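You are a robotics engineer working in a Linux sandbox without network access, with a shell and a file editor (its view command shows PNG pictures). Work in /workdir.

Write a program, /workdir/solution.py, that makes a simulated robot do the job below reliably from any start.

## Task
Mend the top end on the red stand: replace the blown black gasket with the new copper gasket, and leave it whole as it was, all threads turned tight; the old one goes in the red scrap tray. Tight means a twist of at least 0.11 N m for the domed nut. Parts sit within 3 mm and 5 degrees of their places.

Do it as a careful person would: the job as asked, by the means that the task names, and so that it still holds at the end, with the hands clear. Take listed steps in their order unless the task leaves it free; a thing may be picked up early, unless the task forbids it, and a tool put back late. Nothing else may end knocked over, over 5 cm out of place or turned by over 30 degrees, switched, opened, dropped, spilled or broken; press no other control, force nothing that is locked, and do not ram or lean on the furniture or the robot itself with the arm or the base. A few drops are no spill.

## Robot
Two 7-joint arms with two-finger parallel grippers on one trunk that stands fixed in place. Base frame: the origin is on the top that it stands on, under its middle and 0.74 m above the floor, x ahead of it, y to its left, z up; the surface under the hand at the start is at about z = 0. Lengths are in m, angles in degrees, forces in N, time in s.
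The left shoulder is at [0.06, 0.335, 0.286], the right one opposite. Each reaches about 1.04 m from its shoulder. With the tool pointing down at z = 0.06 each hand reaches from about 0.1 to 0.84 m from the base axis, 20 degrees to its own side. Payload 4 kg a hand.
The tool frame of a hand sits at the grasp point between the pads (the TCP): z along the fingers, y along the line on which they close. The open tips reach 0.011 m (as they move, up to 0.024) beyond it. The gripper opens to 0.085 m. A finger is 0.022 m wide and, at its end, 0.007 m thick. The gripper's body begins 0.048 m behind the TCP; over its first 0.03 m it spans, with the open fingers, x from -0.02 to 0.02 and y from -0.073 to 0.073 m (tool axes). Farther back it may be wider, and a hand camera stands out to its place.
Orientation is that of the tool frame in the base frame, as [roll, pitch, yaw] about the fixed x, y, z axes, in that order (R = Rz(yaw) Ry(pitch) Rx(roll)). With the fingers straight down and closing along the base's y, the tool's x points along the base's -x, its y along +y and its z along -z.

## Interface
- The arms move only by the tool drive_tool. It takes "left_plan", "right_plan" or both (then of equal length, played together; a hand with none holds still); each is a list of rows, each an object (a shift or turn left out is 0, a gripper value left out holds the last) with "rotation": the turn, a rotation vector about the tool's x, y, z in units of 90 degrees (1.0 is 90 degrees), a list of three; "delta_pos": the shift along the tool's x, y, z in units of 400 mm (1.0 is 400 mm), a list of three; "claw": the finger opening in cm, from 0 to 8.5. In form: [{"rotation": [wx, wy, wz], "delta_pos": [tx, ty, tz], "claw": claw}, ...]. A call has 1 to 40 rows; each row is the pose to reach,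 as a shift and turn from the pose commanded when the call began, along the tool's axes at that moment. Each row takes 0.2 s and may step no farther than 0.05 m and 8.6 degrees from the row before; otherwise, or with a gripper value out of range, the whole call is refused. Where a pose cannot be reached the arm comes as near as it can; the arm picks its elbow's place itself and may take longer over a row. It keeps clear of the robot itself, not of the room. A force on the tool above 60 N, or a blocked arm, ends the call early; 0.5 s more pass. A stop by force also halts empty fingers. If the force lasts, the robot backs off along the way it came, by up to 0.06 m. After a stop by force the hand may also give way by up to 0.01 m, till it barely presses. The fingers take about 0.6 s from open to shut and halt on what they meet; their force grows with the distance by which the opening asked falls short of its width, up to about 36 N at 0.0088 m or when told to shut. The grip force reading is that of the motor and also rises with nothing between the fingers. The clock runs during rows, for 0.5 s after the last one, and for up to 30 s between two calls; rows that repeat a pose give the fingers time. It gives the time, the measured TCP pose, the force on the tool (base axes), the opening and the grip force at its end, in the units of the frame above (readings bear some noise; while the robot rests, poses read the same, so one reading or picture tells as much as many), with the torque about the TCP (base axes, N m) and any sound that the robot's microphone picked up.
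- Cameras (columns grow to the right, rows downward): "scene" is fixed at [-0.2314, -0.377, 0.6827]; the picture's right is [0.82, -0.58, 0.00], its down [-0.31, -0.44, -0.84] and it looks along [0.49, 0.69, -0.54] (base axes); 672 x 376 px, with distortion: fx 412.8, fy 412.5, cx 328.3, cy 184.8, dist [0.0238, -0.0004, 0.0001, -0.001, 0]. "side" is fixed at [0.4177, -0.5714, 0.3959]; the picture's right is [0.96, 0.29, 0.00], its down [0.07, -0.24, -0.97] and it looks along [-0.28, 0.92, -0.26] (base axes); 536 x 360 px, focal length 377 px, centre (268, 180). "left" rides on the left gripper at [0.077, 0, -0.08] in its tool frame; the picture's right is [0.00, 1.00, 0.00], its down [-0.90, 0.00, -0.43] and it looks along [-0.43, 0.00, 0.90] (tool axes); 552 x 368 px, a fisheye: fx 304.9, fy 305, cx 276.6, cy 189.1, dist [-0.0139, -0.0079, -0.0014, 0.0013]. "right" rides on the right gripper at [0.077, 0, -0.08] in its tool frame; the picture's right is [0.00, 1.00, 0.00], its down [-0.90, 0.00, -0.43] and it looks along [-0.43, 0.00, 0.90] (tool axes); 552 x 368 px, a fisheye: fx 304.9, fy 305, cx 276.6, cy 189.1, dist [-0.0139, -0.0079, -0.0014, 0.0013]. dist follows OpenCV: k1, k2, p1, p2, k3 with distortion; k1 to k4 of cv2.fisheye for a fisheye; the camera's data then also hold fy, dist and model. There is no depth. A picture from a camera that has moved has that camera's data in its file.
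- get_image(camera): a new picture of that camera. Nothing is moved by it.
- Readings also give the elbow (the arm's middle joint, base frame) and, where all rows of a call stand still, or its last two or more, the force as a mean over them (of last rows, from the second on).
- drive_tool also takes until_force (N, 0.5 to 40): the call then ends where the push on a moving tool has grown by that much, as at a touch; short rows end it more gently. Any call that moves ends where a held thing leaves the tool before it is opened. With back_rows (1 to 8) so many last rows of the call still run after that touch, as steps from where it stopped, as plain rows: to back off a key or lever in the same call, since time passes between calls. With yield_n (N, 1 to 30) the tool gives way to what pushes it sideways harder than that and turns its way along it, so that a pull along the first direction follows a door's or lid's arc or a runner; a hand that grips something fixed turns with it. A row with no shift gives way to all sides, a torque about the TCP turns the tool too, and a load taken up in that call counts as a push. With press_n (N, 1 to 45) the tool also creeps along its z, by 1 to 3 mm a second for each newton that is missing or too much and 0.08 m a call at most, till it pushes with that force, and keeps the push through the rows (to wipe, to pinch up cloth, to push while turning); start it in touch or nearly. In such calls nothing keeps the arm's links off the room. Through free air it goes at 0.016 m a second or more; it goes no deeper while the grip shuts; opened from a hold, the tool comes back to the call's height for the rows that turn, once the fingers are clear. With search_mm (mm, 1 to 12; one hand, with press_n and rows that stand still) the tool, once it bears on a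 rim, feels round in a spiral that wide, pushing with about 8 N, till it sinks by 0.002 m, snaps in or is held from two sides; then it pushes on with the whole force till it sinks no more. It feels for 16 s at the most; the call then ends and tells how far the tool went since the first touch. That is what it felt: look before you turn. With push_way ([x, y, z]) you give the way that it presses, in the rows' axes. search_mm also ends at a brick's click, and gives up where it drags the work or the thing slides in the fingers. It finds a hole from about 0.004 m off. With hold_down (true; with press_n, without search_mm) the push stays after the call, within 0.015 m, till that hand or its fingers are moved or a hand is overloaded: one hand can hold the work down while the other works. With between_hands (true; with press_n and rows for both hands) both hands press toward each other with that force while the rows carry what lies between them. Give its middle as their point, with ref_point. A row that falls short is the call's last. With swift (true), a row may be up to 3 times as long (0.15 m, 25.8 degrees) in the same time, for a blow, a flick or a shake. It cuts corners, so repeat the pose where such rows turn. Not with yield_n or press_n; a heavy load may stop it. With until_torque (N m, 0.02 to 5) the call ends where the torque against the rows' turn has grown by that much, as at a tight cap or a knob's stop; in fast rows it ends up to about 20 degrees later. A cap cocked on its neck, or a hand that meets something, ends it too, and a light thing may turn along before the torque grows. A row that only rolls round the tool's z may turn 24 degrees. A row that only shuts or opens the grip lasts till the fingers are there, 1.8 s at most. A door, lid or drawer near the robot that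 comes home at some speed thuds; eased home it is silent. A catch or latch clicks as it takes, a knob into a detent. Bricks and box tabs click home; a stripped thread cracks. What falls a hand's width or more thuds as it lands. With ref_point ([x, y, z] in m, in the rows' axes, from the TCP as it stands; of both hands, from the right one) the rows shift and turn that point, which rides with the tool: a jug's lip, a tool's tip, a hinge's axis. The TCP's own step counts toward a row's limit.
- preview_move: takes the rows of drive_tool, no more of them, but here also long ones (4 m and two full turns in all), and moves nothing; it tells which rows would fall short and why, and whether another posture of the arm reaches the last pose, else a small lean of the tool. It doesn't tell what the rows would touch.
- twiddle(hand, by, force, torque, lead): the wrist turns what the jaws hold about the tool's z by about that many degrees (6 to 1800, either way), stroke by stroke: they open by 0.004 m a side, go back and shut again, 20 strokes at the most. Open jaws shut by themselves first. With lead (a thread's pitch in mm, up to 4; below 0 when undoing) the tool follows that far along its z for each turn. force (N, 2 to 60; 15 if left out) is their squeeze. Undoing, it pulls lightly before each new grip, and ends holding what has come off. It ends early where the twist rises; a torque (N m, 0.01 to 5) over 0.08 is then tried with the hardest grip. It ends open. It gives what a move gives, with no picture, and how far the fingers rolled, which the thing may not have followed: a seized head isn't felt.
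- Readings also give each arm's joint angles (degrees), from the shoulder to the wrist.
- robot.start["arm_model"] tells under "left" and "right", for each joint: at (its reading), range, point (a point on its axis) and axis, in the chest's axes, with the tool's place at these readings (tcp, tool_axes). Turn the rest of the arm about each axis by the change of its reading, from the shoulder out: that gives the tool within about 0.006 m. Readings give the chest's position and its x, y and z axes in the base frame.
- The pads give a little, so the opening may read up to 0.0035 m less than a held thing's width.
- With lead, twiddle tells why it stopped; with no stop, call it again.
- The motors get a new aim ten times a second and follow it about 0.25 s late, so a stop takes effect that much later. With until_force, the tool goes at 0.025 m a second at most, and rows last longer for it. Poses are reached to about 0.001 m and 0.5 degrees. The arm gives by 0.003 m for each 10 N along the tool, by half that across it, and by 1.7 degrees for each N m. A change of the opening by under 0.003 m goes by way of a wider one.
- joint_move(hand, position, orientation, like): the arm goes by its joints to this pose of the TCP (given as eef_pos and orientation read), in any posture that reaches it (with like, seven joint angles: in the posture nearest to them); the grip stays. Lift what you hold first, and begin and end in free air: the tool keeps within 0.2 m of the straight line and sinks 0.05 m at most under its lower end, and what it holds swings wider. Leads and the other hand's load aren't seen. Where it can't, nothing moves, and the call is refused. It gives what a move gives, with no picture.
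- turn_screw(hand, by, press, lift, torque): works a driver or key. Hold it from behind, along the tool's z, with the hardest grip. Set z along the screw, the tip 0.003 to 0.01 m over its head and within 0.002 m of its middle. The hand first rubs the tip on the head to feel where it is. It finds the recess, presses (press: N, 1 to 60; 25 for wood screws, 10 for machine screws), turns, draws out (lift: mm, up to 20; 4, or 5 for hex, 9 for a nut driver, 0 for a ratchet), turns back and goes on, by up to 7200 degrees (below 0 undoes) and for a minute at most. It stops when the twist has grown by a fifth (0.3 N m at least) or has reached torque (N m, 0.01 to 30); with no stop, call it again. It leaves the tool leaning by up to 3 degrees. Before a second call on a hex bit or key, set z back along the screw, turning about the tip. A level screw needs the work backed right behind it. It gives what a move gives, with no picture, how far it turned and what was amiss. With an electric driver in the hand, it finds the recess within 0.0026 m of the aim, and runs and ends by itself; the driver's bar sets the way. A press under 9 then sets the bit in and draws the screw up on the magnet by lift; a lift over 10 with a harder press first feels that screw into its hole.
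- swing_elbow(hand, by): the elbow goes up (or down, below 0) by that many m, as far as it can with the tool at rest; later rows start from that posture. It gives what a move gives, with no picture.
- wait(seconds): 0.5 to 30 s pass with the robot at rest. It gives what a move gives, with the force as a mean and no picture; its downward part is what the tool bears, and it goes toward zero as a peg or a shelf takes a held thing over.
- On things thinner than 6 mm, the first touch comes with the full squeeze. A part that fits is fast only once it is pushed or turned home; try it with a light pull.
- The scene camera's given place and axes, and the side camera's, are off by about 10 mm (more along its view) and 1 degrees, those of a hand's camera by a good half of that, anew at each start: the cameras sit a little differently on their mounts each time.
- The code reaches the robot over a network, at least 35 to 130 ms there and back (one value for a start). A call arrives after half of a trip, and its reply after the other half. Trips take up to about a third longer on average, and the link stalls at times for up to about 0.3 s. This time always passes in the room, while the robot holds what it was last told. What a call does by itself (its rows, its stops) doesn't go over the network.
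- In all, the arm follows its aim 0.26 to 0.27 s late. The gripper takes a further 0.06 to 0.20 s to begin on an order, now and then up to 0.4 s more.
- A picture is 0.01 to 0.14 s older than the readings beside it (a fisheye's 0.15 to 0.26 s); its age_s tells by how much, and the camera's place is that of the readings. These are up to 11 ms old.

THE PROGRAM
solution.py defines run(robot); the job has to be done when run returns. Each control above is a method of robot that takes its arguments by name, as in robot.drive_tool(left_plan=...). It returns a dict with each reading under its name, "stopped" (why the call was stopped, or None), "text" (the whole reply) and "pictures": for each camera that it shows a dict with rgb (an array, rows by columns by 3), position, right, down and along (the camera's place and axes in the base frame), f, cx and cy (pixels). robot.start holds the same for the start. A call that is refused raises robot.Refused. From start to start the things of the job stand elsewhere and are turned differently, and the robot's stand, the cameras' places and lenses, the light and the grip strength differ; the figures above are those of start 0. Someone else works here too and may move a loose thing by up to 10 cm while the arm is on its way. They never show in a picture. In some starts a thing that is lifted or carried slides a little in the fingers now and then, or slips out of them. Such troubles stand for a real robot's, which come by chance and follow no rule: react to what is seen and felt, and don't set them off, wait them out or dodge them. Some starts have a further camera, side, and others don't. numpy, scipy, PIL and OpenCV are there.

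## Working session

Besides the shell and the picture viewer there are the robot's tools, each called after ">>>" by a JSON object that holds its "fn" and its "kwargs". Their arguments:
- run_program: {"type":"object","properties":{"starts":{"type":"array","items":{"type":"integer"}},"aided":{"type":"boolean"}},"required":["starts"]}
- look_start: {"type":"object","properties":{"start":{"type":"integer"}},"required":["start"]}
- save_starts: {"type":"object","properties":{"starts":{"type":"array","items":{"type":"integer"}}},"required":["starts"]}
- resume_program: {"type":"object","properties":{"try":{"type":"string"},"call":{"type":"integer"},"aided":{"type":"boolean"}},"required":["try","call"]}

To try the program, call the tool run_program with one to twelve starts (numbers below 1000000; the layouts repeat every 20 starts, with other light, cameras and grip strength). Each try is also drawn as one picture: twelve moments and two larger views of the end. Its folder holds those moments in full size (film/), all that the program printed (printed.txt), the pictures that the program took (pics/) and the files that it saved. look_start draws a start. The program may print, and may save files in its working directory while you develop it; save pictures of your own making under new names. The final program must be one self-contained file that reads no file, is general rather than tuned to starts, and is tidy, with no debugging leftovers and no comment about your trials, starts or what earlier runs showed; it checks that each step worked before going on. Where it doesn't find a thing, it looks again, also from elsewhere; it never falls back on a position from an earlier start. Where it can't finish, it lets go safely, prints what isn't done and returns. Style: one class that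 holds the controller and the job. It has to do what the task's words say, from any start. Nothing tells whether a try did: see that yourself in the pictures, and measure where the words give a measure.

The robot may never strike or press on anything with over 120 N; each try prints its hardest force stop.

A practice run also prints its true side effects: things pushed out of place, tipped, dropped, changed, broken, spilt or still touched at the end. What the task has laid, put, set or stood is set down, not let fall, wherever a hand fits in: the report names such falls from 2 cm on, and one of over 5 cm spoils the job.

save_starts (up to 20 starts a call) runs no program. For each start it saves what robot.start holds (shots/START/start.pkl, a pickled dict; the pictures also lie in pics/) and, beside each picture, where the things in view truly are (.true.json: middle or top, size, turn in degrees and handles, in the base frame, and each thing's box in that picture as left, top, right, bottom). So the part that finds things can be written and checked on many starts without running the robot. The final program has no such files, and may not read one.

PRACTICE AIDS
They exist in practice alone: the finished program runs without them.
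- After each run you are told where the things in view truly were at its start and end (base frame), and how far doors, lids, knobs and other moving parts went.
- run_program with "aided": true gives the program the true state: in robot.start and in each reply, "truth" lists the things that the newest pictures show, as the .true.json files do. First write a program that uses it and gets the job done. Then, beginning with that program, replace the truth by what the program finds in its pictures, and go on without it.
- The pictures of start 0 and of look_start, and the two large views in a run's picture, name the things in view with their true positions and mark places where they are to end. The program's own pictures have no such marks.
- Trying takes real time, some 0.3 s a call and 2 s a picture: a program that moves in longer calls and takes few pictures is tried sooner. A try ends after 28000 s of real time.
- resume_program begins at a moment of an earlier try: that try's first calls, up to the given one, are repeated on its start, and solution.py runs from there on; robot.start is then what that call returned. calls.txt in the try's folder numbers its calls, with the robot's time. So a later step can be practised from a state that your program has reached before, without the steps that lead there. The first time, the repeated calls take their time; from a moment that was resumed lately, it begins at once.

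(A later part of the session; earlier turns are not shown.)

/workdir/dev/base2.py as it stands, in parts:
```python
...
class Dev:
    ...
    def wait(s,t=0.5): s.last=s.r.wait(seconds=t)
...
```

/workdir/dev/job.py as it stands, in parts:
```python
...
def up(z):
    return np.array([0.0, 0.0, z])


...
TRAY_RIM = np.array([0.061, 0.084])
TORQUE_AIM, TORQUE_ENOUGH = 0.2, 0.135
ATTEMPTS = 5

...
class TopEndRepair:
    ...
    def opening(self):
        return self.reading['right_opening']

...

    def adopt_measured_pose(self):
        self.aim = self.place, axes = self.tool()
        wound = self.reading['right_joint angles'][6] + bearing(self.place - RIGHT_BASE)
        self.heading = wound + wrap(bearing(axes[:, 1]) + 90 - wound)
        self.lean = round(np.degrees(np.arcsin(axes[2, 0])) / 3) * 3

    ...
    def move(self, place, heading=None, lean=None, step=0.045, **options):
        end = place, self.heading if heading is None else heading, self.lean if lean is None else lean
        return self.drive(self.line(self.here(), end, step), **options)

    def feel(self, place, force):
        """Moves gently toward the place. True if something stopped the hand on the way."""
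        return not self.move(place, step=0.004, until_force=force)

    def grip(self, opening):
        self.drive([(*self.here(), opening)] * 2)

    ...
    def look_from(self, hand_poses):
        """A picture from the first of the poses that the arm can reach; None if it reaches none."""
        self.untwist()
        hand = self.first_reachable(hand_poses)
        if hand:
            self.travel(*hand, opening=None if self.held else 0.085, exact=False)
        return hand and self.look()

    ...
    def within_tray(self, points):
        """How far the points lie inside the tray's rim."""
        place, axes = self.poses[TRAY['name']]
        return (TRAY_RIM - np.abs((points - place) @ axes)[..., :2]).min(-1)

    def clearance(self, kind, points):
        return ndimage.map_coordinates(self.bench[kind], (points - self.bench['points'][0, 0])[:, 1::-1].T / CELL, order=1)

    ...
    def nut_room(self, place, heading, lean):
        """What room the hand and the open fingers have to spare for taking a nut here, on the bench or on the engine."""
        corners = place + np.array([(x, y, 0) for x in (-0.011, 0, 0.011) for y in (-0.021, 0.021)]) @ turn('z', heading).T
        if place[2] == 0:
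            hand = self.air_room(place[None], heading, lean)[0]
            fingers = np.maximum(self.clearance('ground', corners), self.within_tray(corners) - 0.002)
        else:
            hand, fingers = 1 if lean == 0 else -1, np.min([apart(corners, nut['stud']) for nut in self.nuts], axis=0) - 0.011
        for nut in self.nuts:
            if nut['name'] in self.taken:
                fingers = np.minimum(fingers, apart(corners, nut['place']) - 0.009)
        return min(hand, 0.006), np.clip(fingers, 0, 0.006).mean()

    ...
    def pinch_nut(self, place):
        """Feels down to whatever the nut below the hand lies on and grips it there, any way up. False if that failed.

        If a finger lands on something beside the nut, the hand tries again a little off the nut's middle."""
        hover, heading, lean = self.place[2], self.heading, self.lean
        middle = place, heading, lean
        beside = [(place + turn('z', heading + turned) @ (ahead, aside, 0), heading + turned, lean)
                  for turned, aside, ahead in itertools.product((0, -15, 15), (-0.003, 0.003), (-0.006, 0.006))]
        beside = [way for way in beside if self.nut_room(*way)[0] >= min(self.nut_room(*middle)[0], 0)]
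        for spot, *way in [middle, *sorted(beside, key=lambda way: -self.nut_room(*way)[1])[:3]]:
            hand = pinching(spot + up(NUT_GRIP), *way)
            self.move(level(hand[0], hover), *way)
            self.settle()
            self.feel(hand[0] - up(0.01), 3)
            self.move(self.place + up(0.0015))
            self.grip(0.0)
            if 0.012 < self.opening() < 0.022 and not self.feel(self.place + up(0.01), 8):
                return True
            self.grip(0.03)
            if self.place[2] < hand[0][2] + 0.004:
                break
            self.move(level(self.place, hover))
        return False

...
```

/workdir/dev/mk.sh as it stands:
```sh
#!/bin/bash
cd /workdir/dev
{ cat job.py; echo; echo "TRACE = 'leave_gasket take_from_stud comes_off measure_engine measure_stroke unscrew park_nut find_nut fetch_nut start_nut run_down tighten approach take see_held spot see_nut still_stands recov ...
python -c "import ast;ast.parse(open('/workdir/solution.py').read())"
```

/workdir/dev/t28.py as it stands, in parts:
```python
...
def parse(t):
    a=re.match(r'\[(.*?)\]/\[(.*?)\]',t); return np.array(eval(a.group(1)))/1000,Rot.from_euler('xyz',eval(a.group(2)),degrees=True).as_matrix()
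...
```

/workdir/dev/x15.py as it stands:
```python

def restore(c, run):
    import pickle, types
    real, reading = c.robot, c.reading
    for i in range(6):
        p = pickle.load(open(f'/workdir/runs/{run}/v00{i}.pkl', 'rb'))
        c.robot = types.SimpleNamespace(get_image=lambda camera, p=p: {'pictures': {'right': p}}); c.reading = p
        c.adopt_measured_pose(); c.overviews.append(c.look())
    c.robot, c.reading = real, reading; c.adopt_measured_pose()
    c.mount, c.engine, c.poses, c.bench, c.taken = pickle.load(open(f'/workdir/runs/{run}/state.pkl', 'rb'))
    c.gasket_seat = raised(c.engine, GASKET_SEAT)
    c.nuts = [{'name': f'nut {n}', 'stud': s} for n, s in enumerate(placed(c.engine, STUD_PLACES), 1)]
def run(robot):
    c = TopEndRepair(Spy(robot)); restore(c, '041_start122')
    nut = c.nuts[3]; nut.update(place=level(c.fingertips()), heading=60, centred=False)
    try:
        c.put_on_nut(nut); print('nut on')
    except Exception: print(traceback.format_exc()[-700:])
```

>>> {"fn": "resume_program", "kwargs": {"try": "041_start122", "call": 95}}

```text
start 122: the program ran to its end; ended at 436 s after 285 calls; force stops 0; side effects: scrap tray was pushed out of place; picture: runs/042_start122/film.png
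truly, at the start (base frame, m): new copper gasket middle [0.308, 0.114, 0.021], turned -104.0 degrees; finned cylinder head middle [0.184, 0.209, 0.129], turned -90.0 degrees; camshaft middle [0.185, 0.215, 0.151], turned -90.0 degrees; rocker carrier middle [0.185, 0.205, 0.162], turned -90.0 degrees; domed nut middle [0.161, 0.234, 0.182], turned -90.0 degrees; domed nut middle [0.209, 0.234, 0.182], turned -90.0 degrees; domed nut middle [0.161, 0.176, 0.182], turned -90.0 degrees; domed nut middle [0.209, 0.176, 0.182], turned -90.0 degrees; blown black gasket middle [0.185, 0.195, 0.097], turned -90.0 degrees; scrap tray top [0.172, 0.015, 0.004], turned -90.0 degrees; top end leaflet middle [0.502, 0.215, 0.133], turned -95.0 degrees; wooden gasket rest middle [0.312, 0.129, 0.01], turned -104.0 degrees; red scrap tray middle [0.172, 0.015, 0.012], turned -90.0 degrees; steel parts pan middle [0.315, 0.38, 0.008], turned -90.0 degrees; ramp plate middle [0.35, -0.15, 0.007], turned -90.0 degrees; black starter ratchet middle [0.25, -0.15, 0.005], turned -90.0 degrees
truly, at the end (base frame, m): new copper gasket middle [0.308, 0.114, 0.023], turned -104.0 degrees; finned cylinder head middle [0.184, 0.209, 0.129], turned -90.0 degrees; camshaft middle [0.185, 0.215, 0.151], turned -90.0 degrees; rocker carrier middle [0.185, 0.205, 0.162], turned -90.0 degrees; domed nut middle [0.161, 0.234, 0.182], turned -90.0 degrees; domed nut middle [0.209, 0.234, 0.182], turned -90.0 degrees; domed nut middle [0.278, -0.029, 0.017], turned -9.0 degrees; domed nut middle [0.209, 0.176, 0.182], turned -90.0 degrees; blown black gasket middle [0.185, 0.195, 0.097], turned -90.0 degrees; scrap tray top [0.356, 0.001, 0.016], turned 59.0 degrees; wooden gasket rest middle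 [0.312, 0.129, 0.01], turned -104.0 degrees; red scrap tray middle [0.355, 0.0, 0.024], turned 59.0 degrees; steel parts pan middle [0.315, 0.38, 0.008], turned -90.0 degrees; long steel sleeve middle [0.175, -0.155, 0.02], turned -90.0 degrees; top end leaflet middle [0.537, 0.217, 0.133], turned -88.0 degrees; black starter ratchet middle [0.25, -0.15, 0.005], turned -90.0 degrees
nut 4 is not where it should be: looking for it.
nut 4 is not where it should be: looking for it.
ut(nut); print('nut on')
    ~~~~~~~~~~~~^^^^^
  File "solution.py", line 1133, in put_on_nut
    if not self.fetch_nut(nut):
           ~~~~~~~~~~~~~~^^^^^
  File "solution.py", line 1477, in outer
    try: out = inner(self, *a, **k)
               ~~~~~^^^^^^^^^^^^^^^
  File "solution.py", line 1076, in fetch_nut
    self.recover_nut(nut, [(nut['place'], self.heading)])
    ~~~~~~~~~~~~~~~~^^^^^^^^^^^^^^^^^^^^^^^^^^^^^^^^^^^^^
  File "solution.py", line 1477, in outer
    try: out = inner(self, *a, **k)
               ~~~~~^^^^^^^^^^^^^^^
  File "solution.py", line 1057, in recover_nut
    raise RuntimeError(f'{nut["name"]} is nowhere to be seen')
RuntimeError: nut 4 is nowhere to be seen
```

```bash
cd /workdir; cp dev/job.py solution.py; grep -E "^  =|feel<pinch|grip<pinch" runs/042_start122/log.txt | cut -c1-150 | head -50
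```

```text
  = hover_over_nut(([216.2,84.1,27.5] -30.000 0)) -> True 
  = see_nut([216.2,84.1,0.0] 0.400 ([209.0,177.1,0.0] [160.7,234.8,0.0] [208.7,235.1,0.0] [161.0,176.8,0.0])) -> [218.6,76.6,0.0]/[0.0,0.0,0.0] 
  = find_nut(nut 4 ()) -> [218.6,76.6,0.0]/[0.0,0.0,0.0] 
#7 208.1 feel<pinch_nut n17 [218.7,76.5,47.7] h-30.3 F[0.4,-0.7,0.7] M[0.01,-0.01,-0.04] o30.0 g0.2 {'until_force': 3} STOP stopped in row 10 (right h
#9 210.4 grip<pinch_nut n2 [218.6,76.6,48.7] h-30.3 F[-0.4,-0.2,-0.1] M[-0.02,0.0,-0.01] o0.0 g18.3    J[65.7,38.2,-4.3,107.4,5.1,34.6,-103.5]
#10 211.8 grip<pinch_nut n2 [218.6,76.6,48.6] h-30.3 F[0.4,-0.8,1.2] M[0.01,-0.01,-0.01] o30.1 g0.1    J[65.7,38.2,-4.3,107.4,5.1,34.6,-103.6]
#14 218.0 feel<pinch_nut n17 [212.8,74.2,47.5] h-15.3 F[-0.5,0.0,0.2] M[0.0,-0.01,-0.03] o30.1 g0.1 {'until_force': 3} STOP stopped in row 11 (right h
#16 220.5 grip<pinch_nut n2 [211.6,74.4,49.2] h-14.8 F[0.1,-0.1,-0.1] M[-0.02,-0.03,-0.01] o0.0 g17.6    J[64.1,38.0,-7.7,108.3,8.7,34.3,-92.2]
#17 221.9 grip<pinch_nut n2 [211.6,74.5,49.2] h-14.8 F[0.3,-0.6,-0.3] M[0.0,-0.02,0.0] o30.1 g0.0    J[64.1,38.0,-7.7,108.3,8.7,34.3,-92.2]
#21 228.4 feel<pinch_nut n17 [224.9,74.4,47.6] h-44.8 F[0.0,-0.7,0.7] M[0.0,-0.02,-0.02] o29.9 g0.1 {'until_force': 3} STOP stopped in row 10 (right h
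#23 230.7 grip<pinch_nut n2 [225.3,73.7,48.7] h-45.3 F[-0.3,0.1,-0.1] M[0.01,-0.02,0.02] o0.0 g17.9    J[68.1,37.9,0.7,107.7,-0.4,34.4,-112.6]
#24 231.9 grip<pinch_nut n2 [225.3,73.6,48.7] h-45.3 F[0.2,-0.1,0.8] M[-0.01,-0.04,0.0] o29.8 g0.1    J[68.1,37.9,0.7,107.7,-0.4,34.4,-112.6]
#27 237.1 feel<pinch_nut n17 [220.6,69.2,47.6] h-45.3 F[0.3,-1.2,0.8] M[0.0,0.01,0.01] o29.8 g0.0 {'until_force': 3} STOP stopped in row 10 (right han
#29 239.3 grip<pinch_nut n2 [220.8,69.2,48.5] h-45.3 F[0.3,0.6,-0.8] M[0.01,-0.02,0.01] o0.0 g17.8    J[68.7,37.5,1.0,108.9,-0.8,33.6,-112.5]
#30 240.7 grip<pinch_nut n2 [220.8,69.2,48.5] h-45.3 F[-0.1,0.4,-0.5] M[0.01,0.0,0.0] o30.0 g0.1    J[68.7,37.5,1.0,108.9,-0.8,33.6,-112.5]
  = pinch_nut([218.6,76.6,0.0]) -> False 
  = hover_over_nut(([218.9,82.0,27.5] -60.000 0)) -> True 
  = see_nut([218.9,82.0,0.0] 0.400 ([209.0,177.1,0.0] [160.7,234.8,0.0] [208.7,235.1,0.0] [161.0,176.8,0.0])) -> [219.2,76.6,0.0]/[0.0,0.0,0.0] 
  = find_nut(nut 4 (([218.6,76.6,0.0] -30.000))) -> [219.2,76.6,0.0]/[0.0,0.0,0.0] 
#63 287.8 feel<pinch_nut n17 [218.4,76.3,47.5] h-59.9 F[-0.8,0.4,0.6] M[0.03,0.01,-0.02] o29.4 g0.0 {'until_force': 3} STOP stopped in row 10 (right h
#65 290.0 grip<pinch_nut n2 [218.5,76.4,48.4] h-59.9 F[0.8,0.1,0.2] M[0.0,0.0,0.01] o0.3 g17.7    J[75.2,38.0,9.4,107.9,-9.8,34.8,-119.5]
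#66 291.4 grip<pinch_nut n2 [218.5,76.4,48.4] h-59.9 F[0.5,0.6,0.4] M[0.01,-0.01,-0.01] o30.1 g0.1    J[75.2,38.0,9.4,107.9,-9.8,34.8,-119.5]
#70 297.6 feel<pinch_nut n17 [224.1,72.2,47.6] h-60.1 F[0.3,0.0,0.9] M[0.02,-0.02,-0.01] o30.1 g0.1 {'until_force': 3} STOP stopped in row 10 (right h
#72 299.6 grip<pinch_nut n2 [224.1,72.3,49.5] h-60.1 F[-0.3,-0.1,-0.1] M[-0.02,0.0,0.02] o0.1 g17.6    J[74.1,37.8,9.5,108.2,-10.3,34.8,-118.2]
#73 301.0 grip<pinch_nut n2 [224.1,72.3,49.5] h-60.1 F[0.3,0.2,0.5] M[-0.01,-0.01,0.01] o30.1 g0.1    J[74.1,37.8,9.5,108.2,-10.3,34.8,-118.2]
#77 308.2 feel<pinch_nut n17 [223.3,72.1,27.5] h-75.2 F[0.0,-0.8,0.8] M[0.01,-0.02,0.0] o30.1 g0.8 {'until_force': 3} STOP stopped in row 16 (right ha
#79 314.8 grip<pinch_nut n2 [222.8,71.2,29.1] h-75.2 F[-0.4,0.6,-0.3] M[0.09,0.14,0.01] o19.2 g21.7    J[76.3,40.4,12.7,109.2,-15.8,32.2,-128.4]
#80 316.3 feel<pinch_nut n4 [222.7,71.6,38.4] h-75.2 F[0.1,-0.9,-1.5] M[0.1,-0.05,-0.01] o19.2 g21.5 {'until_force': 8}   J[76.9,39.1,13.3,109.1,-15.4
  = pinch_nut([219.2,76.6,0.0]) -> True 
  = choose_spot([89.5,89.4,0.0] dict . 0) -> ([280.9,-22.0,27.5] 60.000 0) 
  = set_down(nut 4 [89.5,89.4,0.0] dict . 0 2.500) -> True 
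  = see_nut([279.7,-22.3,0.0] 0.330) -> [275.3,-35.2,0.0]/[0.0,0.0,30.0] 
  = still_stands(nut 4) -> True stud=[161.0,176.8,0.0] place=[275.3,-35.2,0.0] heading=60.000 centred=False
  = recover_nut(nut 4 ()) -> None 
  = fetch_nut(nut 4) -> False stud=[161.0,176.8,0.0] place=[275.3,-35.2,0.0] heading=60.000 centred=False
  = see_nut([275.3,-35.2,0.0] 0.330) -> [275.5,-33.0,0.0]/[0.0,0.0,15.0] 
  = still_stands(nut 4) -> True stud=[161.0,176.8,0.0] place=[275.5,-33.0,0.0] heading=60.000 centred=False
  = put_down() -> None 
  = find_nut(nut 4 (([275.5,-33.0,0.0] 60.000))) -> None 
  = measure_stroke(nut 4) -> True stud=[161.0,176.8,0.0] place=[275.5,-33.0,0.0] heading=60.000 centred=False low=-71.275 high=228.725
  = unscrew(nut 4 0.181) -> None 
  = take_from_stud(nut 4 0.181) -> False 
  = recover_nut RAISED RuntimeError('nut 4 is nowhere to be seen')
  = fetch_nut RAISED RuntimeError('nut 4 is nowhere to be seen')
```

```bash
cd /workdir; grep -A14 "^#77 " runs/042_start122/log.txt | cut -c1-140; echo; grep -h -A1 "feel<pinch_nut n4" runs/0{38,39,41}*/log.txt | grep "^#" | cut -c1-120 | head -40
```

```text
#77 308.2 feel<pinch_nut n17 [223.3,72.1,27.5] h-75.2 F[0.0,-0.8,0.8] M[0.01,-0.02,0.0] o30.1 g0.8 {'until_force': 3} STOP stopped in row 16
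#78 309.0 pinch_nut<right_nut n1 [223.0,71.1,28.6] h-75.2 F[0.0,-0.3,1.1] M[-0.02,-0.02,0.05] o30.1 g0.0    J[76.4,40.4,12.7,109.3,-15.8,32.
#79 314.8 grip<pinch_nut n2 [222.8,71.2,29.1] h-75.2 F[-0.4,0.6,-0.3] M[0.09,0.14,0.01] o19.2 g21.7    J[76.3,40.4,12.7,109.2,-15.8,32.2,-12
#80 316.3 feel<pinch_nut n4 [222.7,71.6,38.4] h-75.2 F[0.1,-0.9,-1.5] M[0.1,-0.05,-0.01] o19.2 g21.5 {'until_force': 8}   J[76.9,39.1,13.3,1
  = pinch_nut([219.2,76.6,0.0]) -> True 
  = choose_spot([89.5,89.4,0.0] dict . 0) -> ([280.9,-22.0,27.5] 60.000 0) 
#83 324.4 travel<set_down n35 [280.9,-21.4,57.8] h59.9 F[-0.9,-0.5,0.2] M[0.05,-0.04,0.03] o18.7 g22.0    J[52.5,32.5,-2.4,118.1,2.6,29.5,3.
#84 325.2 settle<travel n1 [280.8,-21.4,57.6] h59.9 F[-1.3,0.0,-0.9] M[0.02,-0.06,0.06] o18.7 g22.1    J[52.4,32.5,-2.4,118.1,2.6,29.5,3.2]
#85 326.1 settle<travel n1 [279.9,-22.4,57.2] h59.9 F[0.2,-0.8,-1.4] M[0.03,0.01,0.06] o18.7 g21.4    J[52.4,32.5,-2.5,118.3,2.6,29.4,3.2]
#86 328.2 feel<set_down n12 [280.6,-22.4,35.8] h59.9 F[0.6,-0.6,0.0] M[-0.08,-0.02,-0.01] o18.7 g21.6 {'until_force': 2.5} STOP stopped in r
#87 329.7 grip<release n2 [279.7,-22.3,35.7] h60.0 F[0.1,0.1,-0.1] M[0.0,0.01,-0.01] o33.0 g0.1    J[52.9,35.4,-2.0,119.1,3.0,25.6,2.7]
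  = set_down(nut 4 [89.5,89.4,0.0] dict . 0 2.500) -> True 
#90 332.0 travel<still_stands n5 [279.0,-22.8,79.1] h60.0 F[0.0,-0.5,-0.7] M[0.01,-0.01,0.01] o30.4 g0.0    J[52.4,29.4,-2.7,117.8,2.8,32.6,
#91 332.8 settle<travel n1 [280.2,-23.5,80.0] h60.0 F[0.4,-0.9,-0.1] M[0.01,-0.01,0.01] o30.4 g0.1    J[51.8,29.5,-3.1,117.4,2.5,33.4,3.5]
#92 333.7 settle<travel n1 [279.5,-22.5,80.0] h60.0 F[0.2,-0.3,0.2] M[0.02,-0.01,0.0] o30.4 g0.1    J[52.0,29.4,-3.0,117.4,2.5,33.2,3.3]

#93 215.6 feel<pinch_nut n4 [351.2,-4.6,35.4] h45.0 F[0.0,-0.7,-0.6] M[0.0,0.0,0.04] o13.9 g32.3 {'until_force': 8}   J[
#134 271.5 feel<pinch_nut n4 [353.4,188.1,37.6] h45.3 F[-0.1,0.3,0.5] M[-0.01,-0.01,0.01] o18.2 g32.6 {'until_force': 8}
#165 322.4 feel<pinch_nut n4 [400.6,160.4,37.1] h-30.0 F[0.3,-0.2,-0.5] M[0.02,0.0,0.01] o16.5 g32.9 {'until_force': 8} 
#100 209.7 feel<pinch_nut n4 [378.9,152.7,37.1] h-29.9 F[1.3,0.4,-0.2] M[-0.03,0.01,0.02] o16.0 g43.5 {'until_force': 8}
#63 164.1 feel<pinch_nut n4 [178.4,107.4,35.0] h179.9 F[0.4,0.1,-0.2] M[0.0,0.02,0.03] o14.2 g33.9 {'until_force': 8}   
#137 260.8 feel<pinch_nut n4 [184.5,161.0,37.5] h-179.9 F[-0.6,0.3,-0.3] M[0.0,0.0,0.0] o16.9 g33.8 {'until_force': 8}  
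#164 314.8 feel<pinch_nut n4 [151.2,81.9,38.2] h150.0 F[0.0,0.3,0.3] M[0.04,0.0,-0.02] o16.9 g33.5 {'until_force': 8}   
#91 192.1 feel<pinch_nut n4 [264.4,59.7,37.6] h-0.4 F[-0.1,-0.6,-0.3] M[0.01,0.01,0.02] o15.8 g36.3 {'until_force': 8}  
#99 213.7 feel<pinch_nut n4 [288.6,222.8,35.0] h60.2 F[0.9,0.4,-0.3] M[0.01,0.0,0.01] o13.6 g33.5 {'until_force': 8}   J
#63 159.9 feel<pinch_nut n4 [271.5,158.6,36.4] h-30.0 F[-0.5,-0.3,1.2] M[0.01,-0.02,0.01] o16.0 g26.1 {'until_force': 8}
#116 248.3 feel<pinch_nut n4 [340.8,140.9,37.5] h-89.9 F[0.2,0.1,-0.3] M[-0.01,-0.01,-0.03] o16.3 g25.6 {'until_force': 
#163 316.7 feel<pinch_nut n4 [317.0,176.6,34.7] h-105.2 F[0.3,0.1,-0.2] M[0.01,0.01,-0.01] o15.7 g25.2 {'until_force': 8
#245 418.8 feel<pinch_nut n4 [412.7,322.3,46.9] h-164.7 F[0.2,-0.5,0.0] M[-0.01,0.0,-0.02] o12.1 g41.7 {'until_force': 8
#292 479.3 feel<pinch_nut n4 [328.3,364.1,37.9] h-89.9 F[-0.2,-0.5,-0.3] M[0.03,-0.03,0.0] o20.7 g41.7 {'until_force': 8
#322 525.1 feel<pinch_nut n4 [300.7,174.8,37.3] h29.9 F[-0.6,-0.5,1.0] M[0.0,0.0,0.02] o16.7 g42.3 {'until_force': 8}   
#370 597.1 feel<pinch_nut n4 [272.0,39.2,36.6] h-45.1 F[-0.8,0.3,0.0] M[0.01,0.04,0.01] o21.1 g41.8 {'until_force': 8}  
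#401 648.2 feel<pinch_nut n4 [315.0,160.0,37.5] h-60.2 F[-0.1,-0.1,0.2] M[0.02,0.03,-0.03] o16.5 g41.3 {'until_force': 8
#460 729.4 feel<pinch_nut n4 [307.6,165.7,34.4] h-59.7 F[0.0,0.2,-0.1] M[-0.01,0.05,-0.04] o15.9 g42.0 {'until_force': 8
#65 164.3 feel<pinch_nut n4 [318.2,160.2,36.8] h-15.3 F[0.1,-0.4,-0.3] M[-0.02,0.01,0.02] o16.1 g43.9 {'until_force': 8}
#117 235.5 feel<pinch_nut n4 [324.6,150.1,37.4] h-29.9 F[0.0,-0.1,0.0] M[-0.01,0.0,-0.02] o13.9 g43.7 {'until_force': 8}
#96 211.2 feel<pinch_nut n4 [286.6,14.8,34.5] h-150.0 F[-0.5,0.1,-0.2] M[0.02,-0.02,0.02] o20.3 g28.2 {'until_force': 8}
#125 262.0 feel<pinch_nut n4 [284.5,-14.8,37.4] h-59.8 F[0.1,0.1,0.2] M[-0.02,0.02,0.05] o16.8 g28.2 {'until_force': 8} 
#129 399.8 feel<pinch_nut n4 [384.9,194.7,34.8] h-29.8 F[0.0,0.3,-1.5] M[-0.06,-0.02,0.0] o17.2 g33.0 {'until_force': 8}
#380 839.8 feel<pinch_nut n4 [447.7,-24.8,37.8] h134.9 F[0.2,-0.1,0.0] M[-0.03,0.0,-0.02] o16.2 g31.7 {'until_force': 8}
#177 551.3 feel<pinch_nut n4 [334.5,-160.8,35.0] h74.9 F[0.4,-0.2,0.2] M[-0.05,-0.01,0.0] o19.9 g37.5 {'until_force': 8}
#206 596.5 feel<pinch_nut n4 [337.3,-118.4,38.1] h74.9 F[-0.3,0.1,0.5] M[0.01,-0.03,0.0] o16.3 g37.5 {'until_force': 8} 
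#389 847.2 feel<pinch_nut n4 [303.9,141.7,35.0] h45.0 F[1.0,0.5,0.7] M[0.0,-0.02,-0.03] o14.1 g44.5 {'until_force': 8}  
#313 721.2 feel<pinch_nut n4 [398.4,185.6,35.0] h179.8 F[-0.7,0.6,-0.2] M[-0.01,-0.01,-0.02] o13.8 g22.5 {'until_force':
#97 221.7 feel<pinch_nut n4 [358.4,35.4,35.1] h-180.0 F[-1.0,0.2,0.8] M[0.01,0.0,0.02] o13.9 g32.2 {'until_force': 8}   
#133 266.6 feel<pinch_nut n4 [371.1,24.1,35.5] h179.8 F[0.1,-0.3,-0.2] M[0.0,0.01,0.01] o16.2 g31.3 {'until_force': 8}  
#89 189.3 feel<pinch_nut n4 [372.2,-125.6,35.6] h104.9 F[-1.1,0.7,0.4] M[-0.01,0.01,-0.01] o20.9 g36.2 {'until_force': 8
#113 227.7 feel<pinch_nut n4 [383.7,-115.7,37.0] h134.8 F[-0.4,0.3,-0.4] M[0.02,0.01,-0.04] o14.7 g35.7 {'until_force': 
#230 395.1 feel<pinch_nut n4 [334.6,49.9,35.4] h-134.8 F[0.0,-0.3,-0.9] M[0.02,0.02,0.04] o13.8 g35.2 {'until_force': 8}
#95 218.6 feel<pinch_nut n4 [373.6,18.8,35.6] h-179.9 F[0.1,0.3,-0.1] M[-0.05,0.05,0.04] o16.7 g30.5 {'until_force': 8} 
#123 260.8 feel<pinch_nut n4 [280.9,35.0,34.4] h-75.1 F[-0.3,-1.1,0.1] M[-0.05,0.02,0.01] o16.9 g29.9 {'until_force': 8}
#155 310.2 feel<pinch_nut n4 [295.8,13.8,37.5] h-90.2 F[0.4,-0.6,0.5] M[0.0,0.0,0.01] o16.8 g31.5 {'until_force': 8}   J
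#229 411.6 feel<pinch_nut n4 [367.6,29.5,41.4] h-165.1 F[-0.2,0.7,-0.1] M[0.0,-0.03,0.02] o14.1 g30.7 {'until_force': 8}
#104 225.5 feel<pinch_nut n4 [232.3,223.7,35.4] h60.2 F[-0.1,-0.4,0.1] M[0.01,0.01,-0.02] o14.2 g35.7 {'until_force': 8}
#145 275.3 feel<pinch_nut n4 [270.9,227.4,33.7] h45.1 F[0.8,-0.2,-0.6] M[-0.04,-0.01,0.02] o14.2 g36.0 {'until_force': 8
#92 203.7 feel<pinch_nut n4 [68.0,70.7,37.4] h89.9 F[-0.6,-0.5,0.4] M[0.0,0.03,-0.01] o20.7 g39.7 {'until_force': 8}   J
```

```bash
cd /workdir/dev; python - <<'E'
import re,glob,numpy as np
for f in sorted(glob.glob('/workdir/runs/039*/log.txt')):
    v=[[float(x) for x in m.split(',')] for m in re.findall(r'suspects|travel<look_from.*? F\[(.*?)\]|$^',open(f).read()) if m]
    w=[[float(x) for x in m.split(',')] for m in re.findall(r'(?:travel|settle)<(?:still_stands|travel|measure_stroke|fetch_nut).*? F\[(.*?)\]',open(f).read())]
    print(f[-17:-8],len(w),np.median(w,0).round(2),(1.48*np.median(abs(w-np.median(w,0)),0)).round(2))
E
cat > p22.py <<'E'
s=open('job.py').read()
def rep(a,b):
    global s
    assert s.count(a)==1,(s.count(a),a)
    s=s.replace(a,b)
rep('''            fingers = np.maximum(self.clearance('ground', corners), self.within_tray(corners) - 0.002)
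''','''            fingers = self.within_tray(corners) - 0.002 if self.within_tray(place) > 0 else self.clearance('ground', corners)
''')
rep('''            self.move(self.place + up(0.0015))
            self.grip(0.0)
            if 0.012 < self.opening() < 0.022 and not self.feel(self.place + up(0.01), 8):
                return True
            self.grip(0.03)
            if self.place[2] < hand[0][2] + 0.004:
                break
''','''            low = self.place + up(0.0015)
            self.move(low)
            self.grip(0.0)
            if 0.012 < self.opening() < 0.022:
                if not self.feel(low + up(0.025), 8) and self.weight() < NUT_WEIGHT_LIMIT:
                    return True
                self.move(low, step=0.004)
            self.grip(0.03)
            if low[2] < hand[0][2] + 0.004:
                break
''')
rep('''    def adopt_measured_pose(self):
''','''    def weight(self):
        self.reading = self.robot.wait(seconds=3)
        return -self.reading['right_contact_force'][2]

    def adopt_measured_pose(self):
''')
rep('''TORQUE_AIM, TORQUE_ENOUGH = 0.2, 0.135
''','''TORQUE_AIM, TORQUE_ENOUGH = 0.2, 0.135    # N m
NUT_WEIGHT_LIMIT = 0.55    # N; with more than this the fingers have caught something else as well
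''')
open('job.py','w').write(s)
E
python p22.py; ./mk.sh weight; cat x15.py >> ../solution.py
```

```text
_start185 93 [-0.1 -0.1  0. ] [0.44 0.44 0.59]
_start186 87 [0. 0. 0.] [0.59 0.44 0.59]
_start187 87 [ 0.   0.1 -0.1] [0.44 0.59 0.44]
_start188 59 [ 0.2 -0.1 -0.1] [0.59 0.59 0.59]
_start189 73 [ 0.   0.1 -0.1] [0.44 0.59 0.44]
_start190 70 [ 0.   0.1 -0.1] [0.59 0.52 0.59]
_start191 74 [ 0.1 -0.1  0. ] [0.44 0.44 0.67]
_start192 60 [ 0.   0.  -0.1] [0.44 0.52 0.44]
_start193 78 [ 0.1  0.1 -0.1] [0.59 0.44 0.59]
_start194 62 [ 0.   0.  -0.1] [0.37 0.37 0.59]
_start195 74 [-0.05  0.   -0.1 ] [0.52 0.44 0.59]
_start196 63 [ 0.   0.  -0.1] [0.44 0.59 0.44]
```

>>> {"fn": "resume_program", "kwargs": {"try": "041_start122", "call": 95}}

```text
start 122: the program ran to its end; ended at 609 s after 267 calls; force stops 0; side effects: none; picture: runs/043_start122/film.png
truly, at the start (base frame, m): new copper gasket middle [0.308, 0.114, 0.021], turned -104.0 degrees; finned cylinder head middle [0.184, 0.209, 0.129], turned -90.0 degrees; camshaft middle [0.185, 0.215, 0.151], turned -90.0 degrees; rocker carrier middle [0.185, 0.205, 0.162], turned -90.0 degrees; domed nut middle [0.161, 0.234, 0.182], turned -90.0 degrees; domed nut middle [0.209, 0.234, 0.182], turned -90.0 degrees; domed nut middle [0.161, 0.176, 0.182], turned -90.0 degrees; domed nut middle [0.209, 0.176, 0.182], turned -90.0 degrees; blown black gasket middle [0.185, 0.195, 0.097], turned -90.0 degrees; scrap tray top [0.172, 0.015, 0.004], turned -90.0 degrees; top end leaflet middle [0.502, 0.215, 0.133], turned -95.0 degrees; wooden gasket rest middle [0.312, 0.129, 0.01], turned -104.0 degrees; red scrap tray middle [0.172, 0.015, 0.012], turned -90.0 degrees; steel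 parts pan middle [0.315, 0.38, 0.008], turned -90.0 degrees; ramp plate middle [0.35, -0.15, 0.007], turned -90.0 degrees; black starter ratchet middle [0.25, -0.15, 0.005], turned -90.0 degrees
truly, at the end (base frame, m): new copper gasket middle [0.308, 0.114, 0.021], turned -104.0 degrees; finned cylinder head middle [0.184, 0.209, 0.129], turned -90.0 degrees; camshaft middle [0.185, 0.215, 0.151], turned -90.0 degrees; rocker carrier middle [0.185, 0.205, 0.162], turned -90.0 degrees; domed nut middle [0.161, 0.234, 0.182], turned -90.0 degrees; domed nut middle [0.209, 0.234, 0.182], turned -90.0 degrees; domed nut middle [0.225, 0.071, 0.013], turned -160.0 degrees; domed nut middle [0.209, 0.176, 0.182], turned -90.0 degrees; blown black gasket middle [0.185, 0.195, 0.097], turned -90.0 degrees; scrap tray top [0.174, 0.017, 0.004], turned -90.0 degrees; wooden gasket rest middle [0.312, 0.129, 0.01], turned -104.0 degrees; red scrap tray middle [0.174, 0.017, 0.012], turned -90.0 degrees; steel parts pan middle [0.315, 0.38, 0.008], turned -90.0 degrees; top end leaflet middle [0.502, 0.215, 0.133], turned -95.0 degrees; long steel sleeve middle [0.175, -0.155, 0.02], turned -90.0 degrees; black starter ratchet middle [0.25, -0.15, 0.005], turned -90.0 degrees
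nut 4 is not where it should be: looking for it.
:
  File "solution.py", line 1517, in run
    c.put_on_nut(nut); print('nut on')
    ~~~~~~~~~~~~^^^^^
  File "solution.py", line 1141, in put_on_nut
    if not self.fetch_nut(nut):
           ~~~~~~~~~~~~~~^^^^^
  File "solution.py", line 1485, in outer
    try: out = inner(self, *a, **k)
               ~~~~~^^^^^^^^^^^^^^^
  File "solution.py", line 1073, in fetch_nut
    self.recover_nut(nut, [])
    ~~~~~~~~~~~~~~~~^^^^^^^^^
  File "solution.py", line 1485, in outer
    try: out = inner(self, *a, **k)
               ~~~~~^^^^^^^^^^^^^^^
  File "solution.py", line 1065, in recover_nut
    raise RuntimeError(f'{nut["name"]} is nowhere to be seen')
RuntimeError: nut 4 is nowhere to be seen
```

```bash
cd /workdir; cp dev/job.py solution.py; grep -E "^  =|feel<pinch" runs/043_start122/log.txt | cut -c1-130 | head -50
```

```text
  = hover_over_nut(([216.2,84.1,27.5] -75.000 0)) -> True 
  = see_nut([216.2,84.1,0.0] 0.400 ([209.0,177.1,0.0] [160.7,234.8,0.0] [208.7,235.1,0.0] [161.0,176.8,0.0])) -> [220.1,76.9,0.0]/
  = find_nut(nut 4 ()) -> [220.1,76.9,0.0]/[0.0,0.0,0.0] 
#9 210.3 feel<pinch_nut n17 [219.9,76.3,47.5] h-75.2 F[-0.4,-0.5,0.1] M[-0.01,0.0,-0.01] o30.0 g0.1 {'until_force': 3} STOP stoppe
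#17 220.9 feel<pinch_nut n17 [215.9,81.4,47.6] h-74.7 F[0.4,-0.3,0.2] M[0.04,0.01,0.03] o30.0 g0.0 {'until_force': 3} STOP stopped
#24 230.9 feel<pinch_nut n17 [218.8,70.5,47.4] h-74.7 F[0.1,-0.1,0.1] M[-0.04,-0.02,-0.02] o30.1 g0.0 {'until_force': 3} STOP stop
#30 239.9 feel<pinch_nut n17 [221.5,83.8,47.3] h-74.8 F[-0.4,-0.5,0.5] M[0.01,-0.04,-0.03] o30.2 g0.1 {'until_force': 3} STOP stop
  = pinch_nut([220.1,76.9,0.0]) -> False 
  = hover_over_nut(([218.9,83.0,27.5] -45.000 0)) -> True 
  = see_nut([218.9,83.0,0.0] 0.400 ([209.0,177.1,0.0] [160.7,234.8,0.0] [208.7,235.1,0.0] [161.0,176.8,0.0])) -> [218.5,76.5,0.0]/
  = find_nut(nut 4 (([220.1,76.9,0.0] -75.000))) -> [218.5,76.5,0.0]/[0.0,0.0,0.0] 
#68 293.0 feel<pinch_nut n17 [218.6,77.1,47.5] h-44.8 F[0.0,-0.2,0.8] M[0.0,0.0,0.03] o29.6 g0.0 {'until_force': 3} STOP stopped i
#76 303.6 feel<pinch_nut n17 [212.2,79.6,47.6] h-44.8 F[-0.4,0.1,0.7] M[0.01,0.0,0.01] o30.1 g0.0 {'until_force': 3} STOP stopped 
#83 313.4 feel<pinch_nut n17 [220.1,70.3,47.5] h-45.1 F[-0.4,-0.6,1.8] M[-0.01,-0.02,0.02] o29.9 g0.1 {'until_force': 3} STOP stop
#89 322.4 feel<pinch_nut n17 [210.9,77.0,47.6] h-30.1 F[-0.9,-0.7,0.2] M[0.0,-0.01,0.02] o30.0 g0.1 {'until_force': 3} STOP stoppe
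  = pinch_nut([218.5,76.5,0.0]) -> False 
  = hover_over_nut(([223.7,81.4,27.5] -15.000 -20)) -> True 
  = see_nut([217.9,83.0,0.0] 0.400 ([209.0,177.1,0.0] [160.7,234.8,0.0] [208.7,235.1,0.0] [161.0,176.8,0.0])) -> [217.9,76.4,0.0]/
  = find_nut(nut 4 (([220.1,76.9,0.0] -75.000) ([218.5,76.5,0.0] -45.000))) -> [217.9,76.4,0.0]/[0.0,0.0,45.0] 
#125 374.5 feel<pinch_nut n17 [222.9,73.8,44.4] h-15.0 F[-0.4,-0.5,0.6] M[0.01,0.04,-0.01] o29.4 g0.0 {'until_force': 3} STOP stop
#131 384.3 feel<pinch_nut n17 [219.2,73.3,42.9] h-0.3 F[-0.3,-0.1,0.5] M[0.05,0.03,0.0] o30.1 g0.0 {'until_force': 3} STOP stopped
#138 394.6 feel<pinch_nut n17 [217.1,73.8,42.5] h-15.0 F[0.6,0.3,1.0] M[-0.01,-0.02,-0.01] o29.7 g0.0 {'until_force': 3} STOP stop
#146 405.1 feel<pinch_nut n17 [227.6,71.1,49.7] h-15.0 F[-0.6,-0.5,0.6] M[0.0,0.03,0.01] o29.7 g0.0 {'until_force': 3} STOP stoppe
  = pinch_nut([217.9,76.4,0.0]) -> False 
  = hover_over_nut(([126.9,100.0,27.5] -75.000 0)) -> True 
  = see_nut([126.9,100.0,0.0] 0.400 ([209.0,177.1,0.0] [160.7,234.8,0.0] [208.7,235.1,0.0] [161.0,176.8,0.0])) -> None 
  = hover_over_nut(([117.1,76.0,27.5] -30.000 -20)) -> True 
  = see_nut([111.9,79.0,0.0] 0.400 ([209.0,177.1,0.0] [160.7,234.8,0.0] [208.7,235.1,0.0] [161.0,176.8,0.0])) -> None 
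  = hover_over_nut(([165.1,95.7,27.5] -45.000 -20)) -> True 
  = see_nut([160.9,100.0,0.0] 0.400 ([209.0,177.1,0.0] [160.7,234.8,0.0] [208.7,235.1,0.0] [161.0,176.8,0.0])) -> None 
  = hover_over_nut(([133.1,95.7,27.5] -45.000 -20)) -> True 
  = see_nut([128.9,100.0,0.0] 0.400 ([209.0,177.1,0.0] [160.7,234.8,0.0] [208.7,235.1,0.0] [161.0,176.8,0.0])) -> None 
  = hover_over_nut(([111.9,80.0,27.5] 0.000 0)) -> True 
  = see_nut([111.9,80.0,0.0] 0.400 ([209.0,177.1,0.0] [160.7,234.8,0.0] [208.7,235.1,0.0] [161.0,176.8,0.0])) -> None 
  = hover_over_nut(([235.9,11.0,27.5] 240.000 0)) -> True 
  = see_nut([235.9,11.0,0.0] 0.400 ([209.0,177.1,0.0] [160.7,234.8,0.0] [208.7,235.1,0.0] [161.0,176.8,0.0])) -> None 
  = hover_over_nut(([233.9,94.0,27.5] -60.000 0)) -> True 
  = see_nut([233.9,94.0,0.0] 0.400 ([209.0,177.1,0.0] [160.7,234.8,0.0] [208.7,235.1,0.0] [161.0,176.8,0.0])) -> None 
  = hover_over_nut(([165.9,95.0,27.5] -90.000 -20)) -> True 
  = see_nut([165.9,101.0,0.0] 0.400 ([209.0,177.1,0.0] [160.7,234.8,0.0] [208.7,235.1,0.0] [161.0,176.8,0.0])) -> None 
  = hover_over_nut(([131.1,-60.8,27.5] 45.000 -20)) -> True 
  = see_nut([126.9,-65.0,0.0] 0.400 ([209.0,177.1,0.0] [160.7,234.8,0.0] [208.7,235.1,0.0] [161.0,176.8,0.0])) -> None 
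  = find_nut(nut 4 (([220.1,76.9,0.0] -75.000) ([218.5,76.5,0.0] -45.000) ([217.9,76.4,0.0] -15.000))) -> None 
  = measure_stroke(nut 4) -> True stud=[161.0,176.8,0.0] place=[216.2,84.1,0.0] heading=60 centred=False low=-71.275 high=228.725
  = unscrew(nut 4 0.181) -> None 
  = take_from_stud(nut 4 0.181) -> False 
  = recover_nut RAISED RuntimeError('nut 4 is nowhere to be seen')
  = fetch_nut RAISED RuntimeError('nut 4 is nowhere to be seen')
```

```bash
cd /workdir/dev; python - <<'E'
s=open('job.py').read()
a='''                raise RuntimeError(f'{nut["name"]} is nowhere to be seen')'''
assert s.count(a)==1
s=s.replace(a,'''                raise RuntimeError(f'{nut["name"]} cannot be {"gripped" if failures else "found"}')''')
open('job.py','w').write(s)
E
cp job.py job_v12.py; ./mk.sh weight; cat x13.py >> ../solution.py; python -c "import ast;ast.parse(open('/workdir/solution.py').read())"
```

```text
(no output)
```

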